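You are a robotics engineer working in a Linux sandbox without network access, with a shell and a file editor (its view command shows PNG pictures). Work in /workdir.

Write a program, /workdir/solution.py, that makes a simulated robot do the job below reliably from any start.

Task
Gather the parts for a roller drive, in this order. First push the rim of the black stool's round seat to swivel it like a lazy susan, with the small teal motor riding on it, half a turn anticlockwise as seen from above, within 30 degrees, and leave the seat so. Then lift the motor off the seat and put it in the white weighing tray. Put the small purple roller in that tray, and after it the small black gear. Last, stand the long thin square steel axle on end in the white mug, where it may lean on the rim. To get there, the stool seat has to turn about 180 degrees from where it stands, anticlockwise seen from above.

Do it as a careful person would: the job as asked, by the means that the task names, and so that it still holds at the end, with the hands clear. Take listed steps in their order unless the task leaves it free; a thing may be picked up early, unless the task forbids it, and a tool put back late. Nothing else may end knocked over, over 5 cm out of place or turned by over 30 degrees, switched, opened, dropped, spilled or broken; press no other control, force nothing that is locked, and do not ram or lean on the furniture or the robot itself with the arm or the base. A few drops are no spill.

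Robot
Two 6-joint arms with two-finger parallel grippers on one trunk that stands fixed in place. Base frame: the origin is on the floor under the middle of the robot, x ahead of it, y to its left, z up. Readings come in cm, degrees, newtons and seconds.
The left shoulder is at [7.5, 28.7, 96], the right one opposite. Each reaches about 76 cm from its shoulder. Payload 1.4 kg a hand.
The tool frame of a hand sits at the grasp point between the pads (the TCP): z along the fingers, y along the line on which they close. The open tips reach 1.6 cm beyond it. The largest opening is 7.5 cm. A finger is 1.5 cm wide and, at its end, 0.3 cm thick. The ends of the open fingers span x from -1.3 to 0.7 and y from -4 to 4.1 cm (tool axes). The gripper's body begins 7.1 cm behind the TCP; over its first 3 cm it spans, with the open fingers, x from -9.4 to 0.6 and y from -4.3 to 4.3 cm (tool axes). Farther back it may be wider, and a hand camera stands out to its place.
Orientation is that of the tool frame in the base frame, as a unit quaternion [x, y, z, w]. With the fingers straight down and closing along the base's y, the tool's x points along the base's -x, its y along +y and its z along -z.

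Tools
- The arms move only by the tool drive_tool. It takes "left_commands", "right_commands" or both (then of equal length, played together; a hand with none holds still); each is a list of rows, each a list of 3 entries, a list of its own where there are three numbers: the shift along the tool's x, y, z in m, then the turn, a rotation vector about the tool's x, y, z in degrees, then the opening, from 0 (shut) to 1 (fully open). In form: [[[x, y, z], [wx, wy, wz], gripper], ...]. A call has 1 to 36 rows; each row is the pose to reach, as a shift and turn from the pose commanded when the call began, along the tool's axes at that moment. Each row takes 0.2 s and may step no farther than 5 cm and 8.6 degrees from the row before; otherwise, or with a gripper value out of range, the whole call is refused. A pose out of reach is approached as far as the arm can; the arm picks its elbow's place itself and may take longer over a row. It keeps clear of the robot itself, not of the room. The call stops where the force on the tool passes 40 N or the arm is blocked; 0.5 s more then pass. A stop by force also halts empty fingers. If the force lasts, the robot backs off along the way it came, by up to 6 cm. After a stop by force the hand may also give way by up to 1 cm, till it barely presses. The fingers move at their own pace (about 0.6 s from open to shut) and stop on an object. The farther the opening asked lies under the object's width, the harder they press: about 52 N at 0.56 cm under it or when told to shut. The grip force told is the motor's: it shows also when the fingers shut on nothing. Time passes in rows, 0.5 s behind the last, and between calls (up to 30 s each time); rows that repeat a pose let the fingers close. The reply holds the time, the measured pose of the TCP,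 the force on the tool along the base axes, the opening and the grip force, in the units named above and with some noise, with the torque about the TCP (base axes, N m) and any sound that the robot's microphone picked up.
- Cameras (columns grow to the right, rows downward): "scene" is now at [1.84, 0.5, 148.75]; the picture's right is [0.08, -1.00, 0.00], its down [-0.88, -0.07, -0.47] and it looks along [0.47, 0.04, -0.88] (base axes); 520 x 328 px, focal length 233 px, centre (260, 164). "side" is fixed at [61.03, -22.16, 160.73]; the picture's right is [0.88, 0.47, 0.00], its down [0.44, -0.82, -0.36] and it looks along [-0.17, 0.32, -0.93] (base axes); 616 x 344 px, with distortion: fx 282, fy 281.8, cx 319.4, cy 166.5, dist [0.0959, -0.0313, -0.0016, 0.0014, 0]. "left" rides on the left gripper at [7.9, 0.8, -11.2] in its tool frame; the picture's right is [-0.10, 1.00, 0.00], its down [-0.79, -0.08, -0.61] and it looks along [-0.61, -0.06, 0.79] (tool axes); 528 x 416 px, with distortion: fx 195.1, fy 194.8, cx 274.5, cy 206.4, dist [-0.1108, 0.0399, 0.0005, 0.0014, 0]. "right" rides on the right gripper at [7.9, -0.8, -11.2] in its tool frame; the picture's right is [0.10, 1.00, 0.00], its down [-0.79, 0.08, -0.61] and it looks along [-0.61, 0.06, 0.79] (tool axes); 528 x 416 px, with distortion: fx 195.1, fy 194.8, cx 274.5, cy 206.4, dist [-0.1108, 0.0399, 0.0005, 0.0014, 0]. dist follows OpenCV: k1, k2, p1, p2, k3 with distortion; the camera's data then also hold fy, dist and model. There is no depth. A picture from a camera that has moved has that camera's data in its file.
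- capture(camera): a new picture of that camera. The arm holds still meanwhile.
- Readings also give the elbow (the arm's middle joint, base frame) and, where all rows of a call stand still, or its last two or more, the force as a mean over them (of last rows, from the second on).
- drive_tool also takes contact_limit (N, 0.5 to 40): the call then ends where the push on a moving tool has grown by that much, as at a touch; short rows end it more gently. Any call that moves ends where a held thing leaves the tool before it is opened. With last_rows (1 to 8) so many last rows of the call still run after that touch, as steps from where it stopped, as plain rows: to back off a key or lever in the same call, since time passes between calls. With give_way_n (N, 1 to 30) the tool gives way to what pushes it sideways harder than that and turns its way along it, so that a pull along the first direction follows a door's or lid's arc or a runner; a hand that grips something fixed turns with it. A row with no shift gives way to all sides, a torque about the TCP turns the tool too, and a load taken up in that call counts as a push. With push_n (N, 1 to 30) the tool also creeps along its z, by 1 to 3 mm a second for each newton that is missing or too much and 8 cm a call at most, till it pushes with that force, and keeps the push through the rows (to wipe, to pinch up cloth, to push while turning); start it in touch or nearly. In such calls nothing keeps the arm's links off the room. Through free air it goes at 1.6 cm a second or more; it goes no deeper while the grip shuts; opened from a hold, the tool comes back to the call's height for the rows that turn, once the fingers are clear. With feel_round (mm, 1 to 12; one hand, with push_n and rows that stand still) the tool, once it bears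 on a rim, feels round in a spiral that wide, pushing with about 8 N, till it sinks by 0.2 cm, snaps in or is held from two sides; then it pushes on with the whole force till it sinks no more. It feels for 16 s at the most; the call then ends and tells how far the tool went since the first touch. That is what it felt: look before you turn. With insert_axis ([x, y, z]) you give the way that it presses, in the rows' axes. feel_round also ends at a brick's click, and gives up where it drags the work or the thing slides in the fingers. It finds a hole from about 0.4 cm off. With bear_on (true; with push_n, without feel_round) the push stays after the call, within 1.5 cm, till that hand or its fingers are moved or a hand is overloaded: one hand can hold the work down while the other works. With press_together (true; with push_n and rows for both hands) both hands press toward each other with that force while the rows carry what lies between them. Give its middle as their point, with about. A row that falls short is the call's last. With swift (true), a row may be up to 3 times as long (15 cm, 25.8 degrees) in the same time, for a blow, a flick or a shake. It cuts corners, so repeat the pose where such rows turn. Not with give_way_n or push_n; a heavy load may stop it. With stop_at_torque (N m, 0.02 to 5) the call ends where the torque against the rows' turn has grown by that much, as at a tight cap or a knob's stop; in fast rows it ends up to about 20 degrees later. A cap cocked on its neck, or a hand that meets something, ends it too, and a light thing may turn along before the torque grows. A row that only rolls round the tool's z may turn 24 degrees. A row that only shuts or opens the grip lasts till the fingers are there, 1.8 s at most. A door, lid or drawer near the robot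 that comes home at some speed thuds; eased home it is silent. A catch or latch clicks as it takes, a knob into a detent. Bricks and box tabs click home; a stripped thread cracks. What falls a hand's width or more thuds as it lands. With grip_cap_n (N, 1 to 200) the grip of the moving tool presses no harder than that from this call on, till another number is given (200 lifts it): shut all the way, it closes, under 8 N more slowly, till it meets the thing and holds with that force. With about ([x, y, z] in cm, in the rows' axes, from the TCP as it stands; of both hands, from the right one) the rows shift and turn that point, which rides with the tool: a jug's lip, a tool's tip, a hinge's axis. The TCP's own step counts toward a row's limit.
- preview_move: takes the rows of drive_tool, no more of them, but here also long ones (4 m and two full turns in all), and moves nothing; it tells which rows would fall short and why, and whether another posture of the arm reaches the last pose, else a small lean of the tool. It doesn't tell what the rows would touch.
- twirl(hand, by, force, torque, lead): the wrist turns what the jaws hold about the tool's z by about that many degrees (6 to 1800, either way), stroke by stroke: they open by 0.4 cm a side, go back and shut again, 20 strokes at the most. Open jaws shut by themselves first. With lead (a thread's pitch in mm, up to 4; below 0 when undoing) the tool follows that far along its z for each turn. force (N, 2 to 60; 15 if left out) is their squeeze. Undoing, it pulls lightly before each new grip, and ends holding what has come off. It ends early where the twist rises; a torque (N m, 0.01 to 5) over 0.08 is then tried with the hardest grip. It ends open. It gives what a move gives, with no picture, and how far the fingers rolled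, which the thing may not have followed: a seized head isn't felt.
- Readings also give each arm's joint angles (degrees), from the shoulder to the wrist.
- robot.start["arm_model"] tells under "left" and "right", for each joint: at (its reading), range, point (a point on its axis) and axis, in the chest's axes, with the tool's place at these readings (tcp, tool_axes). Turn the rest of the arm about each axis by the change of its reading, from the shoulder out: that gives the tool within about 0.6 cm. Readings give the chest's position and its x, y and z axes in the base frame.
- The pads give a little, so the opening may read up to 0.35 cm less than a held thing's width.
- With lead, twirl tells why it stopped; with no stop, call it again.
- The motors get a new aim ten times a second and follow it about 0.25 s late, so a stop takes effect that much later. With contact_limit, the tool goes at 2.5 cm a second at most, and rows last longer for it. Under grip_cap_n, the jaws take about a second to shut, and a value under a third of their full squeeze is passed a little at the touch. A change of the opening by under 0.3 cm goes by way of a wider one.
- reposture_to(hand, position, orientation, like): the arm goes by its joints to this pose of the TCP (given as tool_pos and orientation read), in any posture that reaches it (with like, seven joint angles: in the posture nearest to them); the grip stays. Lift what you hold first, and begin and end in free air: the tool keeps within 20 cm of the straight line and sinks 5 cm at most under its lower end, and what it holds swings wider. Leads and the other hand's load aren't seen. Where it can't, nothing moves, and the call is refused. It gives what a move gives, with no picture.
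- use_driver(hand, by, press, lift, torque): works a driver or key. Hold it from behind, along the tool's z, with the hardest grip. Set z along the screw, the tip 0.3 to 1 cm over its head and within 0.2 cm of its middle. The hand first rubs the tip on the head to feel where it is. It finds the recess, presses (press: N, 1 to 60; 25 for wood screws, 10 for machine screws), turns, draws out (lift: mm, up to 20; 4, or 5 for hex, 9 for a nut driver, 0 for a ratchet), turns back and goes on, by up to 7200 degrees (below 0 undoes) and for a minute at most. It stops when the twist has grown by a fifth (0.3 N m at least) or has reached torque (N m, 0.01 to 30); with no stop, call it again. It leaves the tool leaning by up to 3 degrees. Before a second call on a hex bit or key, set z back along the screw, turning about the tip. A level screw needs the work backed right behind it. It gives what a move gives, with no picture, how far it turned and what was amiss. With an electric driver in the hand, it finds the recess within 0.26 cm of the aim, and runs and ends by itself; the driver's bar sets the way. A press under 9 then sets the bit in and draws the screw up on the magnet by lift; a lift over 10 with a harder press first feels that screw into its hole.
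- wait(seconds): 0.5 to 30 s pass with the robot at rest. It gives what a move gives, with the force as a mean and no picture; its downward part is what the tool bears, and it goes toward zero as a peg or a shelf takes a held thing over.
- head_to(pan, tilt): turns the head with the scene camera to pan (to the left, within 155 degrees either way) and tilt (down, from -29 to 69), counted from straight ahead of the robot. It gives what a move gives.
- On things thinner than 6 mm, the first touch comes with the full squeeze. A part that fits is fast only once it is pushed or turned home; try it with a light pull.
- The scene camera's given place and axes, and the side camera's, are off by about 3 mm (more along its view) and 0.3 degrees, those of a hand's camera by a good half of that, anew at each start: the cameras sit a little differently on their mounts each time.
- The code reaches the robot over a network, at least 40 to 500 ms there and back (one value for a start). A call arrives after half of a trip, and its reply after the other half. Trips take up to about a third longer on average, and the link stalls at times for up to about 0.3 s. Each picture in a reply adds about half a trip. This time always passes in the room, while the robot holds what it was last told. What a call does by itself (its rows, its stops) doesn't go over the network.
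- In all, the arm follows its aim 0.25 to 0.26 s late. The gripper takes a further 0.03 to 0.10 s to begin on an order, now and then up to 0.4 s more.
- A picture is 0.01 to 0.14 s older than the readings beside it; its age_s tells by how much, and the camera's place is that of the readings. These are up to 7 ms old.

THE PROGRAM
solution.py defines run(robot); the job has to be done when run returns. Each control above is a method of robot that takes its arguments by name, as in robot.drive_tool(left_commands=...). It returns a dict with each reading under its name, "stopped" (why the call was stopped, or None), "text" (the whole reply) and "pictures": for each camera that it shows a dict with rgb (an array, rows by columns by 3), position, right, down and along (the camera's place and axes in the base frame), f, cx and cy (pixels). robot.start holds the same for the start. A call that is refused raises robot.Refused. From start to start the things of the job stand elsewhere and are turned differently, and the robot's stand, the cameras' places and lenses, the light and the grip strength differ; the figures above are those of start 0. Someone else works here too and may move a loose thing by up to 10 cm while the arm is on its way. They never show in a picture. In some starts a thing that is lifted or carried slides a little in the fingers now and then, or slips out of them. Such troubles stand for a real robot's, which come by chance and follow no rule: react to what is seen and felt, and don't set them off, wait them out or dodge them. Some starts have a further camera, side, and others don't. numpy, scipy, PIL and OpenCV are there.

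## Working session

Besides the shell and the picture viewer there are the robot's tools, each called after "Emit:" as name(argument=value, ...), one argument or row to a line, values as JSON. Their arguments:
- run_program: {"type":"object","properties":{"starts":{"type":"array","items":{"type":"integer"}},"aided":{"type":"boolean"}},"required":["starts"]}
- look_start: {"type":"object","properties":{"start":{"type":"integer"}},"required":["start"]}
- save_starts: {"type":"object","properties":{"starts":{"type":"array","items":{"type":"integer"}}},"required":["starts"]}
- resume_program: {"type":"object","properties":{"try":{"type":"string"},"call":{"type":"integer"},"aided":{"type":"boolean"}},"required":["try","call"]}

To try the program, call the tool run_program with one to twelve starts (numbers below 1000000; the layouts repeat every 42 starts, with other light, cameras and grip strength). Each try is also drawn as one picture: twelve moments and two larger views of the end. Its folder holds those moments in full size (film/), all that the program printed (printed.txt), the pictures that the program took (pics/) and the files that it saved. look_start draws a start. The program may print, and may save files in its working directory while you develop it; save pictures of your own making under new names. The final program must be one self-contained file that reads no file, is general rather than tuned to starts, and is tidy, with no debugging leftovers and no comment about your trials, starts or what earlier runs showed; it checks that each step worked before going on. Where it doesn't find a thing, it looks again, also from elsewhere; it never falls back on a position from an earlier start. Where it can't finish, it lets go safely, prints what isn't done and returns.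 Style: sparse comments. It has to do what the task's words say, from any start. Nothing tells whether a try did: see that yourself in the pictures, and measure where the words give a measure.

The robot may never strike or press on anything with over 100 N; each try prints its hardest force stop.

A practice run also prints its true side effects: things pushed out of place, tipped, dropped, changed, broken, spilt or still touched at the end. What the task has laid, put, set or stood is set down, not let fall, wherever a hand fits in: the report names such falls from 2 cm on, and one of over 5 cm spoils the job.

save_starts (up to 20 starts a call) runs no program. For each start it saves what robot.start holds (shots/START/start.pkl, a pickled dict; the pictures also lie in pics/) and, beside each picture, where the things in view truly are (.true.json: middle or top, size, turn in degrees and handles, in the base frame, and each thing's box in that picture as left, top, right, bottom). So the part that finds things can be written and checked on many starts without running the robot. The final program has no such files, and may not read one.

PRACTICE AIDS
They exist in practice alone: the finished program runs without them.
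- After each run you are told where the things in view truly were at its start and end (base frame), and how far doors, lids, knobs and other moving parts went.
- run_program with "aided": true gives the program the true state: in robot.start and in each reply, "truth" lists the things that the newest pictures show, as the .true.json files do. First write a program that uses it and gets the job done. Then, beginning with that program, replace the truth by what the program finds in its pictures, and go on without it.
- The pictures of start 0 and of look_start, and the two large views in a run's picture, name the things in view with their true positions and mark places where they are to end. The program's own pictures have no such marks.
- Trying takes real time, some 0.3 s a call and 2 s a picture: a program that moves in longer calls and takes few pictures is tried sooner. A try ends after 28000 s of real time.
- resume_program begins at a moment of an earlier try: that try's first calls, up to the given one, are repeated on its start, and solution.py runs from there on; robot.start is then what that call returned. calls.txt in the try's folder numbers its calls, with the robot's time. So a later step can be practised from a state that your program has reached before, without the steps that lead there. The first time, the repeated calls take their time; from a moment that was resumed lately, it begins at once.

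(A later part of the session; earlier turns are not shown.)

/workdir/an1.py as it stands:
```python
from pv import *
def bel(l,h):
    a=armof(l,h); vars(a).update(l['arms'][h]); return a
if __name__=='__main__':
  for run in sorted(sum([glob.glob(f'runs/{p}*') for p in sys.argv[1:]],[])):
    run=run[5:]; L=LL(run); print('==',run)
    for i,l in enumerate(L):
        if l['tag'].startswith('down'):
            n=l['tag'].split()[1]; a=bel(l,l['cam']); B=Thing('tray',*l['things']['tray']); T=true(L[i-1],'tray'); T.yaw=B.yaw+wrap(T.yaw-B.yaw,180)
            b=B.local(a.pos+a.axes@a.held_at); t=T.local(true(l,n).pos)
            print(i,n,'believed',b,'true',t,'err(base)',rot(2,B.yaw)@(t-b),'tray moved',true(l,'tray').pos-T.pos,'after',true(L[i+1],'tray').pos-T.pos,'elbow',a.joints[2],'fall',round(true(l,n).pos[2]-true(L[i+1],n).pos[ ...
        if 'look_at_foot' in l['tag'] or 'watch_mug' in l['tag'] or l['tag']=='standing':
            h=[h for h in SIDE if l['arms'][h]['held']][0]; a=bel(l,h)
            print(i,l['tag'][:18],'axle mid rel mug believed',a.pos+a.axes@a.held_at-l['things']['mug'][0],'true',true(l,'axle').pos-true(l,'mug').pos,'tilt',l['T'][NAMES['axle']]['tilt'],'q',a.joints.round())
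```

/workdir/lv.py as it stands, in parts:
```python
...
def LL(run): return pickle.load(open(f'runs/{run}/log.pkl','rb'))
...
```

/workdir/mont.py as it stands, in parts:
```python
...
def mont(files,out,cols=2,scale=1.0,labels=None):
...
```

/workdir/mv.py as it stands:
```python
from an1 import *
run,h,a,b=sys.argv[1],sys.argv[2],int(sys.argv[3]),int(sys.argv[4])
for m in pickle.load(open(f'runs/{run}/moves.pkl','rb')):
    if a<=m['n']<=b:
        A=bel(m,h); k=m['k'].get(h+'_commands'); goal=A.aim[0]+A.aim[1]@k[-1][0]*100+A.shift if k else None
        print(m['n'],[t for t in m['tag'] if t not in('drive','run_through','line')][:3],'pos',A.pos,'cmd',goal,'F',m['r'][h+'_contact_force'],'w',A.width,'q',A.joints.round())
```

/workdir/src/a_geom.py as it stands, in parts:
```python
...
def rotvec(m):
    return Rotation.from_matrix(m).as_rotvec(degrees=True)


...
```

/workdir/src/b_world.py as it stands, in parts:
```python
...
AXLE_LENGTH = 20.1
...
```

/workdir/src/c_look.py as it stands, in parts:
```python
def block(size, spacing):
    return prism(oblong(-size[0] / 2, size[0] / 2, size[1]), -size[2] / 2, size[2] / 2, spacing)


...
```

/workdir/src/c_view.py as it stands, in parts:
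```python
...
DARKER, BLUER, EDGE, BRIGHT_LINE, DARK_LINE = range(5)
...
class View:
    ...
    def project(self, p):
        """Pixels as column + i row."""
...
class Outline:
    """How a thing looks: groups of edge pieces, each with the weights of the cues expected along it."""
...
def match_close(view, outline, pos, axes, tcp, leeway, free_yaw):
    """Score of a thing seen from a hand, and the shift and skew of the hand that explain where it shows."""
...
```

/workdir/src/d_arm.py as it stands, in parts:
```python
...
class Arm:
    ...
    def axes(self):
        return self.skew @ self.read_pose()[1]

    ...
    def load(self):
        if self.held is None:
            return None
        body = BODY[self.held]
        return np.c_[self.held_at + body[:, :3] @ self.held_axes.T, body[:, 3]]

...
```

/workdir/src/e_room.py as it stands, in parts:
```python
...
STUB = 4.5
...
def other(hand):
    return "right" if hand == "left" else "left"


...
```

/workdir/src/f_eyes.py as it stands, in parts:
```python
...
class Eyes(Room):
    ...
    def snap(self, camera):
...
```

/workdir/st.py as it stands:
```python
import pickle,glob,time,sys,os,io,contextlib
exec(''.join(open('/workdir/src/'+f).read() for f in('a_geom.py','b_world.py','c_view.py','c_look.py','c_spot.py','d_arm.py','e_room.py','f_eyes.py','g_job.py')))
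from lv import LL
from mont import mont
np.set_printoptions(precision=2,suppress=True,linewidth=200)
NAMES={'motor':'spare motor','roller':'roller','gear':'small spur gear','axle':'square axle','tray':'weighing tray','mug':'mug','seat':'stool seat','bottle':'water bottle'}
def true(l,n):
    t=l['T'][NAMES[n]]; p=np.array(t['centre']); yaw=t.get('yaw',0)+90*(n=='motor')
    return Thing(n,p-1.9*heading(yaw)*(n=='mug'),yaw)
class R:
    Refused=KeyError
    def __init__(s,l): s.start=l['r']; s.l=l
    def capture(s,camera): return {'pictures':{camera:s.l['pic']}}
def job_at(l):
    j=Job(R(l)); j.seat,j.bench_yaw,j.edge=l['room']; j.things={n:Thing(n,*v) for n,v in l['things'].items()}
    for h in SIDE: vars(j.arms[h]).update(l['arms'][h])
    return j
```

```bash
cd /workdir && python3 mv.py 017_start96 right 208 247 | cut -c1-220; python3 mv.py 017_start68 right 186 199 | cut -c1-220; python3 mv.py 017_start48 left 7 30 | cut -c1-220; head -30 runs/017_start48/out.txt | cut -c1-250
```

```text
208 ['follow', 'travel', 'park'] pos [ 22.6  -46.52 105.68] cmd None F [0.8, -0.5, 0.1] w 4.95 q [-45. -10.  95.  80.  -0.   0.]
209 ['follow', 'travel', 'park'] pos [ 22.6  -46.51 105.68] cmd None F [0.2, 0.2, -0.5] w 4.95 q [-45. -10.  95.  80.  -0.   0.]
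210 ['follow', 'travel', 'go'] pos [ 63.74 -25.43  81.11] cmd [ 63.87 -25.23  80.59] F [-8.3, -1.1, 1.3] w 2.75 q [ 5. 61. 53. 36. -2.  4.]
212 ['settle', 'pick:axle', 'stand_axle'] pos [ 64.91 -25.37  78.95] cmd [ 64.87 -25.23  78.46] F [-12.8, -1.0, 0.7] w 2.75 q [ 5. 68. 45. 38. -2.  4.]
213 ['settle', 'pick:axle', 'stand_axle'] pos [ 64.98 -25.27  78.84] cmd [ 64.82 -25.09  77.96] F [2.6, -0.3, 1.6] w 2.75 q [ 5. 68. 46. 37. -2.  4.]
214 ['settle', 'pick:axle', 'stand_axle'] pos [ 64.92 -25.25  78.47] cmd [ 64.71 -25.04  77.57] F [-0.1, 0.3, 1.4] w 2.75 q [ 5. 68. 46. 37. -2.  4.]
216 ['settle', 'pick:axle', 'stand_axle'] pos [ 64.81 -25.24  78.22] cmd [ 64.71 -25.04  77.57] F [-5.2, -1.0, 1.8] w 2.75 q [ 5. 70. 43. 38. -2.  4.]
217 ['settle', 'pick:axle', 'stand_axle'] pos [ 64.9  -25.23  78.2 ] cmd [ 64.77 -25.03  77.81] F [-5.5, -1.2, 0.6] w 2.75 q [ 5. 70. 42. 39. -2.  4.]
218 ['settle', 'pick:axle', 'stand_axle'] pos [ 64.99 -25.19  78.37] cmd [ 64.74 -25.04  78.07] F [-4.0, -0.9, 0.8] w 2.75 q [ 5. 71. 42. 39. -2.  4.]
219 ['settle', 'pick:axle', 'stand_axle'] pos [ 65.83 -25.09  76.49] cmd [ 65.98 -25.04  76.3 ] F [7.4, -0.5, -0.1] w 2.75 q [ 5. 79. 28. 45. -2.  4.]
220 ['settle', 'pick:axle', 'stand_axle'] pos [ 65.7  -25.23  76.1 ] cmd [ 65.98 -25.2   76.48] F [2.0, -0.3, 0.2] w 2.75 q [ 5. 79. 30. 44. -2.  3.]
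221 ['settle', 'pick:axle', 'stand_axle'] pos [ 65.7  -25.27  76.11] cmd [ 65.94 -25.24  77.03] F [5.3, 1.0, -1.4] w 2.75 q [ 5. 79. 29. 45. -2.  3.]
222 ['settle', 'pick:axle', 'stand_axle'] pos [ 65.6  -25.14  76.63] cmd [ 65.9  -25.24  77.57] F [13.3, 1.0, -2.7] w 2.75 q [ 5. 78. 30. 45. -2.  3.]
223 ['settle', 'pick:axle', 'stand_axle'] pos [ 65.53 -25.38  76.61] cmd [ 65.91 -25.37  77.58] F [0.2, 0.3, -0.3] w 2.75 q [ 5. 78. 30. 45. -2.  3.]
224 ['lower', 'pick:axle', 'stand_axle'] pos [ 66.04 -25.27  76.9 ] cmd [ 66.   -25.36  76.43] F [7.4, 1.5, -0.6] w 2.75 q [ 5. 79. 29. 45. -2.  3.]
225 ['lower', 'pick:axle', 'stand_axle'] pos [ 66.01 -25.35  76.26] cmd [ 66.04 -25.35  75.65] F [-3.4, -0.7, 1.3] w 2.75 q [ 5. 79. 29. 44. -2.  3.]
226 ['lower', 'pick:axle', 'stand_axle'] pos [ 65.97 -25.32  75.17] cmd [ 66.07 -25.35  74.88] F [-6.3, -1.0, 2.3] w 2.75 q [ 5. 82. 27. 44. -2.  3.]
227 ['lower', 'pick:axle', 'stand_axle'] pos [ 66.21 -25.35  75.41] cmd [ 66.09 -25.35  74.1 ] F [-11.7, -0.5, 3.8] w 2.75 q [ 5. 80. 28. 43. -2.  3.]
228 ['lower', 'pick:axle', 'stand_axle'] pos [ 66.12 -25.31  75.41] cmd [ 66.09 -25.35  73.33] F [-8.4, -0.5, 5.6] w 2.75 q [ 5. 80. 28. 43. -2.  3.]
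229 ['set_grip', 'pick:axle', 'stand_axle'] pos [ 66.47 -25.35  75.39] cmd [ 66.09 -25.35  73.33] F [-0.1, 0.1, 4.5] w 0.5 q [ 5. 81. 27. 43. -2.  3.]
231 ['pick:axle', 'stand_axle'] pos [ 65.17 -25.39  77.22] cmd [ 65.76 -25.23  78.8 ] F [0.3, 0.4, -2.0] w 0.5 q [ 5. 78. 29. 47. -2.  3.]
232 ['pick:axle', 'stand_axle'] pos [ 63.94 -25.32  80.51] cmd [ 63.87 -25.23  81.09] F [-0.6, 0.0, -1.7] w 0.5 q [ 5. 65. 47. 40. -2.  3.]
234 ['follow', 'travel', 'go'] pos [ 59.09 -17.71  82.02] cmd [ 59.26 -17.57  82.41] F [-8.6, 0.2, 0.1] w 0.5 q [  3.  74.  30.  68.  48. -67.]
235 ['settle', 'hand_over', 'stand_axle'] pos [ 59.09 -17.72  82.05] cmd [ 59.26 -17.57  82.41] F [-0.5, 0.7, 0.3] w 0.5 q [  3.  74.  30.  68.  48. -67.]
236 ['settle', 'hand_over', 'stand_axle'] pos [ 59.07 -17.64  82.02] cmd [ 59.23 -17.43  82.74] F [4.1, -0.8, -1.5] w 0.5 q [  3.  74.  30.  68.  48. -67.]
237 ['settle', 'hand_over', 'stand_axle'] pos [ 58.94 -17.59  82.01] cmd [ 59.18 -17.37  83.09] F [1.5, -0.6, -1.6] w 0.5 q [  3.  74.  31.  68.  48. -67.]
238 ['settle', 'hand_over', 'stand_axle'] pos [ 58.87 -17.57  82.12] cmd [ 59.13 -17.37  83.43] F [1.7, -0.9, -1.5] w 0.5 q [  3.  74.  31.  68.  48. -67.]
239 ['settle', 'hand_over', 'stand_axle'] pos [ 58.78 -17.57  82.16] cmd [ 59.09 -17.39  83.64] F [4.2, 0.5, -2.0] w 0.5 q [  3.  74.  30.  69.  48. -67.]
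240 ['follow', 'travel', 'go'] pos [ 58.79 -17.57  82.21] cmd None F [3.4, -0.2, -1.9] w 0.5 q [  3.  74.  30.  69.  48. -67.]
241 ['follow', 'travel', 'go'] pos [ 58.8  -17.57  82.23] cmd None F [2.9, 0.0, -1.9] w 0.5 q [  3.  74.  30.  69.  48. -67.]
242 ['settle', 'hand_over', 'stand_axle'] pos [ 58.8  -17.57  82.24] cmd None F [4.5, -0.1, -2.1] w 0.5 q [  3.  74.  30.  69.  48. -67.]
243 ['settle', 'hand_over', 'stand_axle'] pos [ 58.81 -17.56  82.26] cmd None F [3.9, 0.9, -1.9] w 0.5 q [  3.  74.  30.  69.  48. -67.]
244 ['settle', 'hand_over', 'stand_axle'] pos [ 58.81 -17.56  82.27] cmd None F [3.8, -0.8, -2.3] w 0.5 q [  3.  74.  30.  69.  48. -67.]
245 ['settle', 'hand_over', 'stand_axle'] pos [ 58.81 -17.56  82.28] cmd None F [4.1, 0.1, -2.2] w 0.5 q [  3.  74.  30.  69.  48. -67.]
246 ['settle', 'hand_over', 'stand_axle'] pos [ 58.83 -17.57  82.28] cmd None F [3.5, -0.7, -1.3] w 0.5 q [  3.  74.  30.  69.  48. -67.]
186 ['lower', 'pick:axle', 'stand_axle'] pos [ 61.84 -20.47  76.36] cmd [ 61.6  -20.64  74.27] F [5.7, 1.6, 5.3] w 2.81 q [11. 79. 28. 53. -2.  7.]
187 ['set_grip', 'pick:axle', 'stand_axle'] pos [ 61.94 -20.55  76.35] cmd [ 61.6  -20.64  74.27] F [-10.1, -1.8, 5.1] w 0.51 q [10. 78. 28. 52. -2.  7.]
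189 ['pick:axle', 'stand_axle'] pos [ 60.74 -20.69  77.82] cmd [ 61.18 -20.57  78.86] F [-4.2, -1.0, -1.4] w 0.51 q [11. 76. 29. 56. -2.  7.]
190 ['pick:axle', 'stand_axle'] pos [ 59.83 -20.75  80.82] cmd [ 59.95 -20.58  81.43] F [11.8, 2.0, -0.7] w 0.51 q [11. 68. 37. 55. -2.  7.]
192 ['follow', 'travel', 'go'] pos [ 54.91 -14.74  81.76] cmd [ 55.06 -14.82  82.45] F [10.8, 1.1, -1.4] w 0.51 q [ 10.  63.  49.  59.  38. -54.]
193 ['settle', 'hand_over', 'stand_axle'] pos [ 54.91 -14.79  81.74] cmd [ 55.06 -14.82  82.45] F [5.7, 1.1, -1.5] w 0.51 q [ 10.  63.  49.  59.  38. -54.]
194 ['settle', 'hand_over', 'stand_axle'] pos [ 54.91 -14.82  82.39] cmd [ 55.22 -14.85  83.16] F [-4.0, 1.1, -2.2] w 0.51 q [ 10.  63.  48.  60.  38. -54.]
195 ['follow', 'travel', 'go'] pos [ 54.95 -14.84  82.44] cmd None F [-2.3, 0.4, -3.1] w 0.51 q [ 10.  63.  48.  60.  38. -54.]
196 ['follow', 'travel', 'go'] pos [ 54.96 -14.82  82.45] cmd None F [-3.3, -0.5, -1.4] w 0.51 q [ 10.  63.  48.  60.  38. -54.]
197 ['settle', 'hand_over', 'stand_axle'] pos [ 54.97 -14.83  82.46] cmd None F [-2.0, -0.4, -1.2] w 0.51 q [ 10.  63.  48.  60.  38. -54.]
198 ['settle', 'hand_over', 'stand_axle'] pos [ 54.98 -14.83  82.47] cmd None F [-1.7, 0.9, -1.6] w 0.51 q [ 10.  63.  48.  60.  38. -54.]
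7 ['follow', 'travel', 'go'] pos [30.16 21.82 54.73] cmd [29.99 21.79 54.59] F [-1.3, 0.2, 3.9] w 0.0 q [-12.  73. 114.  -3. -21.  48.]
8 ['follow', 'travel', 'go'] pos [38.64 18.42 48.3 ] cmd [38.35 18.52 48.  ] F [0.5, -2.2, -0.8] w 0.0 q [-12.  88. 103. -29. -27.  56.]
9 ['settle', 'stroke', 'turn_seat'] pos [39.06 17.6  48.32] cmd [38.65 17.57 48.  ] F [-0.5, 0.5, 3.0] w 0.0 q [-14.  88. 102. -29. -27.  55.]
10 ['settle', 'stroke', 'turn_seat'] pos [38.71 17.56 47.97] cmd [38.23 17.54 47.68] F [0.4, 0.9, 1.6] w 0.0 q [-14.  89. 102. -29. -27.  55.]
11 ['stroke', 'turn_seat'] pos [39.48 14.42 47.99] cmd [39.26 14.3  47.68] F [-2.2, 3.0, 5.2] w 0.0 q [-18.  89.  99. -28. -26.  49.]
12 ['stroke', 'turn_seat'] pos [39.46 14.43 47.89] cmd [39.53 13.44 47.68] F [-2.4, 6.9, 8.5] w 0.0 q [-19.  89.  98. -26. -25.  48.]
13 ['stroke', 'turn_seat'] pos [39.42 14.38 47.8 ] cmd [39.8  12.58 47.68] F [-3.6, 8.9, 14.9] w 0.0 q [-19.  89.  97. -25. -24.  47.]
14 ['stroke', 'turn_seat'] pos [39.44 14.37 47.82] cmd [39.79 12.61 47.68] F [-2.0, 9.2, 11.2] w 0.0 q [-19.  89.  97. -24. -24.  47.]
15 ['stroke', 'turn_seat'] pos [29.96  7.4  47.65] cmd [30.76  3.58 47.68] F [-1.1, 0.0, -0.5] w 0.0 q [-46.  90. 109. -44.  10. -17.]
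16 ['regain_aim', 'stroke', 'turn_seat'] pos [29.46  7.91 47.91] cmd None F [0.7, 0.6, -4.4] w 0.0 q [-46.  89. 111. -44.  10. -17.]
17 ['stroke', 'turn_seat'] pos [26.9   9.11 47.88] cmd [26.56  9.29 47.68] F [0.1, -1.1, 1.9] w 0.0 q [-48.  93. 118. -62.  10. -16.]
18 ['follow', 'travel', 'park'] pos [46.23 22.28 88.98] cmd [46.34 22.3  89.68] F [3.1, -2.1, -1.4] w 0.0 q [-14.  18. 106.  29.  10.  -8.]
19 ['follow', 'travel', 'park'] pos [ 22.69  46.45 105.55] cmd [ 22.45  46.45 105.76] F [1.1, 0.0, -2.2] w 0.0 q [44. -9. 95. 80.  1. -0.]
21 ['follow', 'travel', 'go'] pos [30.2  21.8  54.86] cmd [29.88 21.74 54.57] F [1.0, 0.7, 1.7] w 0.0 q [-12.  73. 115.  -4. -21.  48.]
22 ['follow', 'travel', 'go'] pos [38.4  18.54 48.26] cmd [38.35 18.52 48.  ] F [-0.7, -0.2, 4.8] w 0.0 q [-12.  88. 104. -28. -27.  56.]
23 ['settle', 'stroke', 'turn_seat'] pos [38.99 17.6  48.28] cmd [38.65 17.57 48.  ] F [-0.3, 1.2, 1.9] w 0.0 q [-14.  88. 102. -28. -27.  55.]
24 ['stroke', 'turn_seat'] pos [39.98 14.59 48.39] cmd [39.67 14.33 48.  ] F [-1.9, 2.6, 5.4] w 0.0 q [-18.  88.  98. -27. -26.  50.]
25 ['stroke', 'turn_seat'] pos [40.   14.56 48.3 ] cmd [39.94 13.47 48.  ] F [-1.8, 6.1, 8.2] w 0.0 q [-18.  88.  98. -25. -24.  48.]
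26 ['stroke', 'turn_seat'] pos [40.04 14.53 48.27] cmd [40.21 12.61 48.  ] F [-3.1, 9.5, 12.4] w 0.0 q [-19.  88.  96. -23. -23.  47.]
27 ['stroke', 'turn_seat'] pos [40.08 14.55 48.26] cmd [40.21 12.6  48.  ] F [-3.2, 9.7, 13.7] w 0.0 q [-19.  88.  96. -23. -23.  47.]
28 ['stroke', 'turn_seat'] pos [33.18 11.04 48.11] cmd [31.4   4.16 48.  ] F [-0.5, -1.2, -0.6] w 0.0 q [-35.  89. 110. -46.  -1.   5.]
29 ['regain_aim', 'stroke', 'turn_seat'] pos [32.65 11.46 48.32] cmd None F [0.1, -0.1, -4.3] w 0.0 q [-35.  88. 112. -46.  -1.   5.]
30 ['stroke', 'turn_seat'] pos [30.79 13.39 48.25] cmd [30.4  13.77 48.  ] F [0.2, -1.6, 2.6] w 0.0 q [-31.  92. 119. -62.  -8.  12.]
  spot tray [75.74  6.64 76.25] err [-0.46 -0.56  0.05] -1 pic 1 call 6 
  spot mug [57.32 19.23 78.75] err [-0.65 -0.53  0.05] 1 pic 1 call 6 
  spot motor [48.37  5.19 51.15] err [-0.33 -0.61  0.05] 0 pic 1 call 6 
  spot axle [ 66.38 -20.28  74.3 ] err [-0.72 -0.28  0.  ] 1 pic 1 call 6 
  spot bottle [56.16 34.25 84.8 ] err [-0.84 -0.75  0.2 ] 0 pic 1 call 6 
  spot roller [52.23 -2.   75.  ] err [-0.07 -0.4   0.  ] 0 pic 1 call 6 
  spot gear [64.66  9.76 74.65] err [-0.44 -0.54  0.05] -0 pic 1 call 6 
  STOP 15 stopped in row 15 (left hand): the force on the tool passed its limit at 40 N (the readings are from after the stop); the commanded pose is now the measured one ['drive', 'run_through', 'stroke', 'turn_seat']
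  CUT 3.9 []
  left tw 0 107.5..162.5 touch 15.7 end 17.1 z 47.9 droop [-0.41 -0.03 -0.32] F [-2.0, 9.2, 11.2] [0.7, 0.6, -4.4]
  spot motor [43.91  6.29 51.15] err [-0.29 -0.51  0.05] 1 pic 2 call 20 
stroke 37 extra 2 off 0.2 total 39
  STOP 28 stopped in row 12 (left hand): the force on the tool passed its limit at 40 N (the readings are from after the stop); the commanded pose is now the measured one ['drive', 'run_through', 'stroke', 'turn_seat']
  CUT 7.1 []
  left tw 0 107.5..160.0 touch 15.7 end 16.8 z 48.3 droop [0. 0. 0.] F [-3.2, 9.7, 13.7] [0.1, -0.1, -4.3]
  spot motor [41.32  5.47 51.15] err [-0.28 -0.53  0.05] -0 pic 3 call 31 
stroke 25 extra -3 off 0.1 total 61
  left tw 0 107.5..162.5 touch 15.6 end 16.1 z 47.9 droop [0. 0. 0.] F [-3.0, 9.5, 11.5] [-7.9, 7.3, 18.6]
  spot motor [38.12  1.42 51.15] err [-0.28 -0.38  0.05] -1 pic 4 call 42 
stroke 45 extra -2 off 0.3 total 105
  left tw 0 117.5..160.0 touch 15.7 end 16.1 z 47.6 droop [-0.44  0.13 -0.3 ] F [-3.8, 7.6, 11.6] [-7.5, 6.8, 16.6]
  spot motor [38.04 -2.23 51.15] err [-0.36 -0.33  0.05] -0 pic 5 call 55 
stroke 33 extra -1 off 0.1 total 137
  left tw 0 112.5..160.0 touch 15.9 end 16.2 z 47.4 droop [-0.44 -0.01 -0.31] F [-3.7, 8.0, 12.2] [-3.9, 4.4, 6.1]
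  spot motor [40.01 -5.56 51.15] err [-0.39 -0.36  0.05] -1 pic 6 call 67 
stroke 38 extra -6 off 0.3 total 169
  right tw 0 232.5..250.0 touch 15.8 end 15.6 z 47.4 droop [0. 0. 0.] F [-1.6, -3.3, 2.8] [-3.5, -2.1, 2.8]
  spot motor [40.59 -6.   51.15] err [-0.41 -0.4   0.05] 0 pic 7 call 77 
stroke 11 extra -4 off 0.1 total 176
  spot motor [40.6  -6.01 51.15] err [-0.4  -0.41  0.05] 1 pic 8 call 78 
```

```bash
cd /workdir && python3 mv.py 017_start96 left 240 253 | cut -c1-220; python3 mv.py 017_start61 left 220 229 | cut -c1-220;  python3 mv.py 017_start61 right 222 223 | cut -c1-220; grep -h "lifted axle" runs/01[2-7]_*/out.txt | cut -c1-130
```

```text
240 ['follow', 'travel', 'go'] pos [53.48  1.33 83.81] cmd [53.22  1.22 83.18] F [1.7, 0.6, 2.7] w 5.55 q [-28.  38. 104. -14.   3. -50.]
241 ['follow', 'travel', 'go'] pos [57.04 -4.42 86.66] cmd [56.79 -4.39 85.88] F [-1.6, 1.4, 1.9] w 5.55 q [-31.  51. 105. -55.   4. -74.]
242 ['settle', 'hand_over', 'stand_axle'] pos [58.6  -5.18 86.09] cmd [58.53 -5.29 85.47] F [-4.4, 2.1, 2.4] w 5.55 q [-31.  54. 100. -53.   4. -74.]
243 ['settle', 'hand_over', 'stand_axle'] pos [58.51 -5.24 85.14] cmd [58.45 -5.4  84.86] F [-3.8, 2.8, 2.2] w 5.55 q [-31.  56.  99. -53.   4. -74.]
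244 ['settle', 'hand_over', 'stand_axle'] pos [58.49 -5.29 85.17] cmd [58.47 -5.46 85.19] F [-0.9, 1.0, 0.5] w 5.55 q [-31.  56.  99. -53.   4. -74.]
245 ['settle', 'hand_over', 'stand_axle'] pos [58.49 -5.28 85.16] cmd [58.51 -5.46 85.49] F [0.7, 0.3, -1.5] w 5.55 q [-31.  56.  99. -53.   4. -74.]
246 ['settle', 'hand_over', 'stand_axle'] pos [58.47 -5.27 85.04] cmd [58.54 -5.47 85.8 ] F [-0.2, -0.5, -1.5] w 5.55 q [-31.  56.  99. -52.   4. -74.]
248 ['settle', 'hand_over', 'stand_axle'] pos [62.12 -7.34 86.03] cmd [62.02 -7.28 84.98] F [-5.1, 3.1, 2.9] w 5.53 q [-31.  61.  85. -46.   4. -74.]
249 ['settle', 'hand_over', 'stand_axle'] pos [62.18 -7.39 85.78] cmd [61.9  -7.04 83.61] F [-3.9, 1.9, 3.0] w 5.53 q [-31.  62.  85. -48.   3. -74.]
251 ['set_grip', 'hand_over', 'stand_axle'] pos [62.04 -7.26 84.61] cmd [61.9  -7.04 83.61] F [-2.3, 0.5, 2.7] w 0.0 q [-31.  63.  85. -47.   3. -74.]
253 ['set_grip', 'hand_over', 'stand_axle'] pos [62.04 -7.41 84.9 ] cmd [61.9  -7.04 83.61] F [-2.0, -0.3, 1.2] w 5.45 q [-31.  63.  85. -48.   3. -74.]
220 ['settle', 'hand_over', 'stand_axle'] pos [ 22.62  46.54 105.7 ] cmd None F [1.6, 1.6, 1.0] w 5.05 q [ 45. -10.  95.  80.  -0.   0.]
221 ['follow', 'travel', 'go'] pos [60.57  5.56 91.88] cmd [60.47  5.38 91.08] F [-3.3, 1.0, 2.1] w 5.46 q [-18.  38. 103. -30.  -8. -61.]
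222 ['follow', 'travel', 'go'] pos [54.83 -3.95 86.68] cmd [54.48 -3.99 85.8 ] F [0.2, 0.1, 1.8] w 5.46 q [-28.  48. 107. -50. -12. -74.]
223 ['settle', 'hand_over', 'stand_axle'] pos [56.06 -5.09 86.02] cmd [55.95 -5.23 85.25] F [-4.4, 2.0, 2.2] w 5.46 q [-28.  52. 102. -48. -12. -74.]
224 ['settle', 'hand_over', 'stand_axle'] pos [55.82 -5.22 85.04] cmd [55.84 -5.37 84.48] F [-2.6, 0.9, 2.1] w 5.46 q [-28.  53. 102. -48. -12. -74.]
226 ['settle', 'hand_over', 'stand_axle'] pos [58.81 -7.72 84.19] cmd [58.77 -7.85 83.38] F [-5.5, 3.0, 2.7] w 5.46 q [-29.  60.  89. -44. -11. -74.]
228 ['set_grip', 'hand_over', 'stand_axle'] pos [58.91 -7.81 84.4 ] cmd [58.77 -7.85 83.38] F [-3.7, 2.4, 2.8] w 0.53 q [-29.  60.  88. -43. -11. -75.]
222 ['follow', 'travel', 'go'] pos [ 53.58 -17.55  81.87] cmd None F [6.9, 0.4, -1.0] w 0.5 q [  7.  52.  70.  42.  39. -46.]
223 ['settle', 'hand_over', 'stand_axle'] pos [ 53.57 -17.55  81.88] cmd None F [6.0, 0.0, -1.2] w 0.5 q [  7.  52.  70.  42.  39. -46.]
  lifted axle w 0.5 obj [64.1, -20.7, 77.7] tilt 5 in read tool [-3.4  -0.37  3.55] held_at [-4.42  0.    3.23] call 209 pic 40
  lifted axle w 0.49 obj [64.7, -15.3, 77.7] tilt 3 in read tool [-3.4  -0.96  4.17] held_at [-4.44  0.    3.72] call 231 pic 41
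  lifted axle w 0.51 obj [65.0, -15.1, 78.0] tilt 3 in read tool [-3.88 -0.3   3.68] held_at [-4.34  0.    3.52] call 195 pic 41
  lifted axle w 0.63 obj [77.5, 27.9, 83.2] tilt 80 in read tool [-26.42  58.13  -3.46] held_at [-5.28  0.    1.4 ] call 302 pic 7
  lifted axle w 0.51 obj [39.2, -60.7, 79.2] tilt 2 in read tool [-4.76 -0.15  3.22] held_at [-4.62  0.    3.14] call 213 pic 42
  lifted axle w 0.51 obj [38.1, -58.5, 79.4] tilt 2 in read tool [-4.83 -0.25  3.3 ] held_at [-4.42  0.    3.11] call 236 pic 47
  lifted axle w 0.5 obj [68.7, -15.4, 77.6] tilt 4 in read tool [-3.73  0.1   4.36] held_at [-3.63 -0.    4.28] call 167 pic 39
  lifted axle w 0.51 obj [65.0, -20.5, 78.2] tilt 3 in read tool [-3.43 -0.92  4.01] held_at [-4.57  0.    3.34] call 198 pic 40
  lifted axle w 0.48 obj [69.0, -15.2, 77.3] tilt 4 in read tool [-3.46 -0.02  4.37] held_at [-3.72 -0.    4.49] call 190 pic 41
  lifted axle w 0.51 obj [69.0, -15.0, 77.2] tilt 5 in read tool [-3.38 -0.2   4.94] held_at [-3.69 -0.    4.26] call 247 pic 52
  lifted axle w 0.48 obj [69.0, -24.6, 77.5] tilt 5 in read tool [-3.23  0.22  4.54] held_at [-3.86 -0.    4.06] call 196 pic 40
  lifted axle w 0.51 obj [65.0, -21.1, 78.4] tilt 2 in read tool [-4.68 -0.43  3.28] held_at [-4.56  0.    3.22] call 195 pic 40
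  lifted axle w 0.49 obj [39.6, -60.2, 79.1] tilt 2 in read tool [-4.57  0.5   2.59] held_at [-4.71 -0.    2.29] call 207 pic 41
  lifted axle w 0.48 obj [68.7, -15.4, 76.3] tilt 4 in read tool [-1.4  -0.85  4.74] held_at [-3.54  0.    4.73] call 200 pic 43
  lifted axle w 0.51 obj [45.9, -54.0, 79.1] tilt 2 in read tool [-4.7  -0.38  2.77] held_at [-4.6  0.   2.8] call 192 pic 41
  lifted axle w 0.5 obj [66.5, -15.1, 77.8] tilt 4 in read tool [-3.96 -0.06  4.55] held_at [-4.16 -0.    3.92] call 217 pic 45
  lifted axle w 0.48 obj [68.7, -20.3, 77.5] tilt 4 in read tool [-3.1   0.    4.56] held_at [-3.66 -0.    4.15] call 190 pic 39
  lifted axle w 0.5 obj [62.1, -16.5, 78.7] tilt 2 in read tool [-4.25  0.16  2.49] held_at [-4.24  0.    2.96] call 234 pic 50
  lifted axle w 0.51 obj [65.1, -20.1, 77.6] tilt 3 in read tool [-3.49 -0.65  4.19] held_at [-4.4  -0.    3.43] call 231 pic 42
  lifted axle w 0.5 obj [64.9, -19.9, 78.5] tilt 3 in read tool [-4.4  -0.27  3.72] held_at [-4.33 -0.    3.15] call 201 pic 40
  lifted axle w 0.5 obj [64.9, -19.3, 77.7] tilt 4 in read tool [-3.31 -0.5   4.19] held_at [-4.35 -0.    3.61] call 214 pic 45
  lifted axle w 0.49 obj [69.1, -24.7, 77.5] tilt 3 in read tool [-3.41  0.14  4.2 ] held_at [-3.95 -0.    4.  ] call 178 pic 39
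  lifted axle w 0.49 obj [64.4, -20.1, 78.5] tilt 3 in read tool [-3.98 -0.04  3.21] held_at [-4.07 -0.    3.33] call 198 pic 40
  lifted axle w 0.5 obj [65.4, -15.2, 78.4] tilt 2 in read tool [-4.3  -1.3   4.11] held_at [-4.6   0.    3.55] call 201 pic 42
  lifted axle w 0.51 obj [65.2, -20.3, 78.2] tilt 3 in read tool [-3.55 -0.72  3.76] held_at [-4.29  0.    3.22] call 191 pic 40
  lifted axle w 0.49 obj [69.0, -21.0, 77.7] tilt 2 in read tool [-4.01 -0.19  4.18] held_at [-3.98  0.    4.26] call 210 pic 40
  lifted axle w 0.5 obj [67.3, -25.5, 75.9] tilt 6 in read tool [-0.86 -0.19  5.03] held_at [-3.93  0.    3.95] call 233 pic 46
```

```bash
cd /workdir && cat > t25.py <<'E'
from st import *
OUT=Outline((block([AXLE_LENGTH,0.62,0.62],0.7),{EDGE:1}))
ims=[];lab=[]
for run in sorted(glob.glob('runs/01[2-7]_*')):
    if not os.path.exists(run+'/log.pkl'): continue
    if 'offer axle' not in open(run+'/out.txt').read(): continue
    L=LL(run[5:]); l=next(l for l in L if l['tag']=='offer axle')
    pickle.dump(l,open('v/offer_'+run[5:]+'.pkl','wb'))
E
python3 t25.py; cat > t25.py <<'E'
from st import *
OUT=Outline((block([AXLE_LENGTH,0.62,0.62],0.7),{EDGE:1}))
ims=[];lab=[]
for f in sorted(glob.glob('v/offer_*.pkl')):
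    l=pickle.load(open(f,'rb')); j=job_at(l); h=l['cam']; t=j.arms[h]; g=j.arms[other(h)]
    if not g.held: continue
    v=j.snap(h); pos=g.pos+g.axes@g.held_at; ax=g.axes@g.held_axes
    meet=pos+ax[:,0]*(AXLE_LENGTH/2-STUB)
    sc,sh,sk=match_close(v,OUT,pos,ax,meet,np.array([1.6,1.6,1.6]),0)
    # seen pose
    sax=sk.T@ax; sp=meet+sk.T@(pos-meet-sh)
    tr=np.array(l['T']['square axle']['centre'])
    print(f[8:-4],f'{sc:.2f}','meet in tool',(meet-sk.T@sh-t.pos)@t.axes,'expected',(meet-t.pos)@t.axes,'centre seen',(sp-t.pos)@t.axes,'true',(tr-t.pos)@t.axes,rotvec(sk).round())
    im=l['pic']['rgb'][:,:,::-1].copy()
    for P,A,c in((pos,ax,(0,0,255)),(sp,sax,(0,255,0))):
        for z in v.project(P+np.outer([-10,-5,0,5.5,10],A[:,0])): cv2.circle(im,(int(z.real),int(z.imag)),2,c,-1)
    ims.append(im[20:330,140:420]); lab.append(f[8:-4])
mont(ims,'v/m.png',7,1.0,lab)
E
python3 t25.py
```

```text
012_start0 0.80 meet in tool [-2.63 -1.36  5.94] expected [ 0.   -0.32  4.09] centre seen [ 2.68 -1.97  7.42] true [ 5.1  -0.08  5.18] [ 5.  0. -2.]
012_start1 0.64 meet in tool [-0.71  0.07  6.7 ] expected [-0.04  0.01  4.03] centre seen [4.67 0.   8.1 ] true [5.27 0.39 6.68] [-1. -1. -0.]
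012_start13 0.78 meet in tool [-1.01 -2.76  5.63] expected [-0.22 -0.01  4.14] centre seen [ 4.32 -2.6   7.2 ] true [ 4.94 -0.07  5.78] [-1.  5. -1.]
013_start44 0.80 meet in tool [-2.05 -1.01  5.7 ] expected [ 0.04 -0.19  4.17] centre seen [ 3.38 -1.05  6.85] true [ 4.98 -0.08  5.32] [ 0.  4. -1.]
013_start45 0.78 meet in tool [-1.4   0.18  5.42] expected [-0.22 -0.6   4.04] centre seen [3.92 0.45 6.99] true [ 4.3  -0.94  5.42] [-3.  4.  0.]
013_start47 0.58 meet in tool [-0.61  0.69  4.75] expected [ 0.01 -0.09  4.14] centre seen [4.67 0.35 6.42] true [5.14 0.89 5.32] [ 2.  1. -4.]
013_start64 0.78 meet in tool [-2.75 -0.3   6.69] expected [-0.07  0.23  4.11] centre seen [ 2.67 -0.27  7.86] true [4.05 0.7  6.04] [1. 4. 0.]
013_start65 0.82 meet in tool [-2.46 -1.58  5.82] expected [-0.13 -0.16  4.04] centre seen [ 2.91 -1.79  7.21] true [4.05 0.38 6.38] [2. 1. 0.]
013_start67 0.78 meet in tool [-2.12 -0.09  7.16] expected [-0.1   0.1   4.12] centre seen [ 3.43 -0.28  6.99] true [ 5.47 -0.11  4.44] [ 1. -0.  2.]
013_start79 0.67 meet in tool [0.56 1.77 3.1 ] expected [1.55 0.98 1.51] centre seen [5.84 1.5  4.79] true [8.18 1.39 3.68] [ 1. -0. -3.]
017_start106 0.78 meet in tool [-2.44 -1.22  5.78] expected [-0.07 -0.21  4.07] centre seen [ 2.88 -1.27  7.36] true [4.37 0.17 5.56] [ 0.  2. -1.]
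017_start119 0.83 meet in tool [-1.27  0.57  6.69] expected [-0.07 -0.14  4.14] centre seen [4.08 0.29 8.12] true [5.32 0.01 6.26] [2. 0. 0.]
017_start48 0.66 meet in tool [-0.8  -1.52  5.44] expected [0.13 0.1  4.01] centre seen [ 4.48 -1.12  7.11] true [3.83 0.27 6.55] [-4.  6. -1.]
017_start60 0.74 meet in tool [-1.82  0.46  5.4 ] expected [0.14 0.07 3.96] centre seen [ 3.52 -0.08  6.78] true [4.58 0.39 5.15] [ 4. -0. -1.]
017_start61 0.68 meet in tool [-1.6  -0.91  5.2 ] expected [0.24 0.65 4.16] centre seen [ 3.78 -0.99  6.55] true [4.54 1.63 5.8 ] [-0.  1.  0.]
017_start62 0.81 meet in tool [-1.24  0.12  5.55] expected [-0.06 -0.17  4.02] centre seen [ 4.11 -0.03  7.02] true [5.24 0.62 6.08] [ 1.  1. -0.]
017_start63 0.80 meet in tool [-1.75 -1.8   6.43] expected [-0.3  -0.03  4.04] centre seen [ 3.62 -2.06  7.8 ] true [4.83 0.09 5.82] [ 1. -1. -0.]
017_start66 0.74 meet in tool [-0.9   2.02  5.53] expected [0.16 0.33 4.19] centre seen [4.5  1.98 6.8 ] true [4.81 0.59 5.23] [-1.  0.  1.]
017_start68 0.64 meet in tool [-1.09 -0.1   4.57] expected [ 0.02 -0.06  3.96] centre seen [ 4.33 -0.68  5.63] true [4.78 0.55 5.02] [ 5.  0. -2.]
017_start78 0.73 meet in tool [-1.23 -2.11  5.56] expected [0.76 0.18 2.77] centre seen [ 4.15 -2.46  6.91] true [ 6.3  -0.01  5.67] [ 2.  1. -0.]
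017_start96 0.77 meet in tool [-0.76  2.2   4.08] expected [ 0.16 -0.06  3.69] centre seen [4.59 1.99 5.53] true [4.9  0.69 3.88] [ 1. -1. -1.]
```

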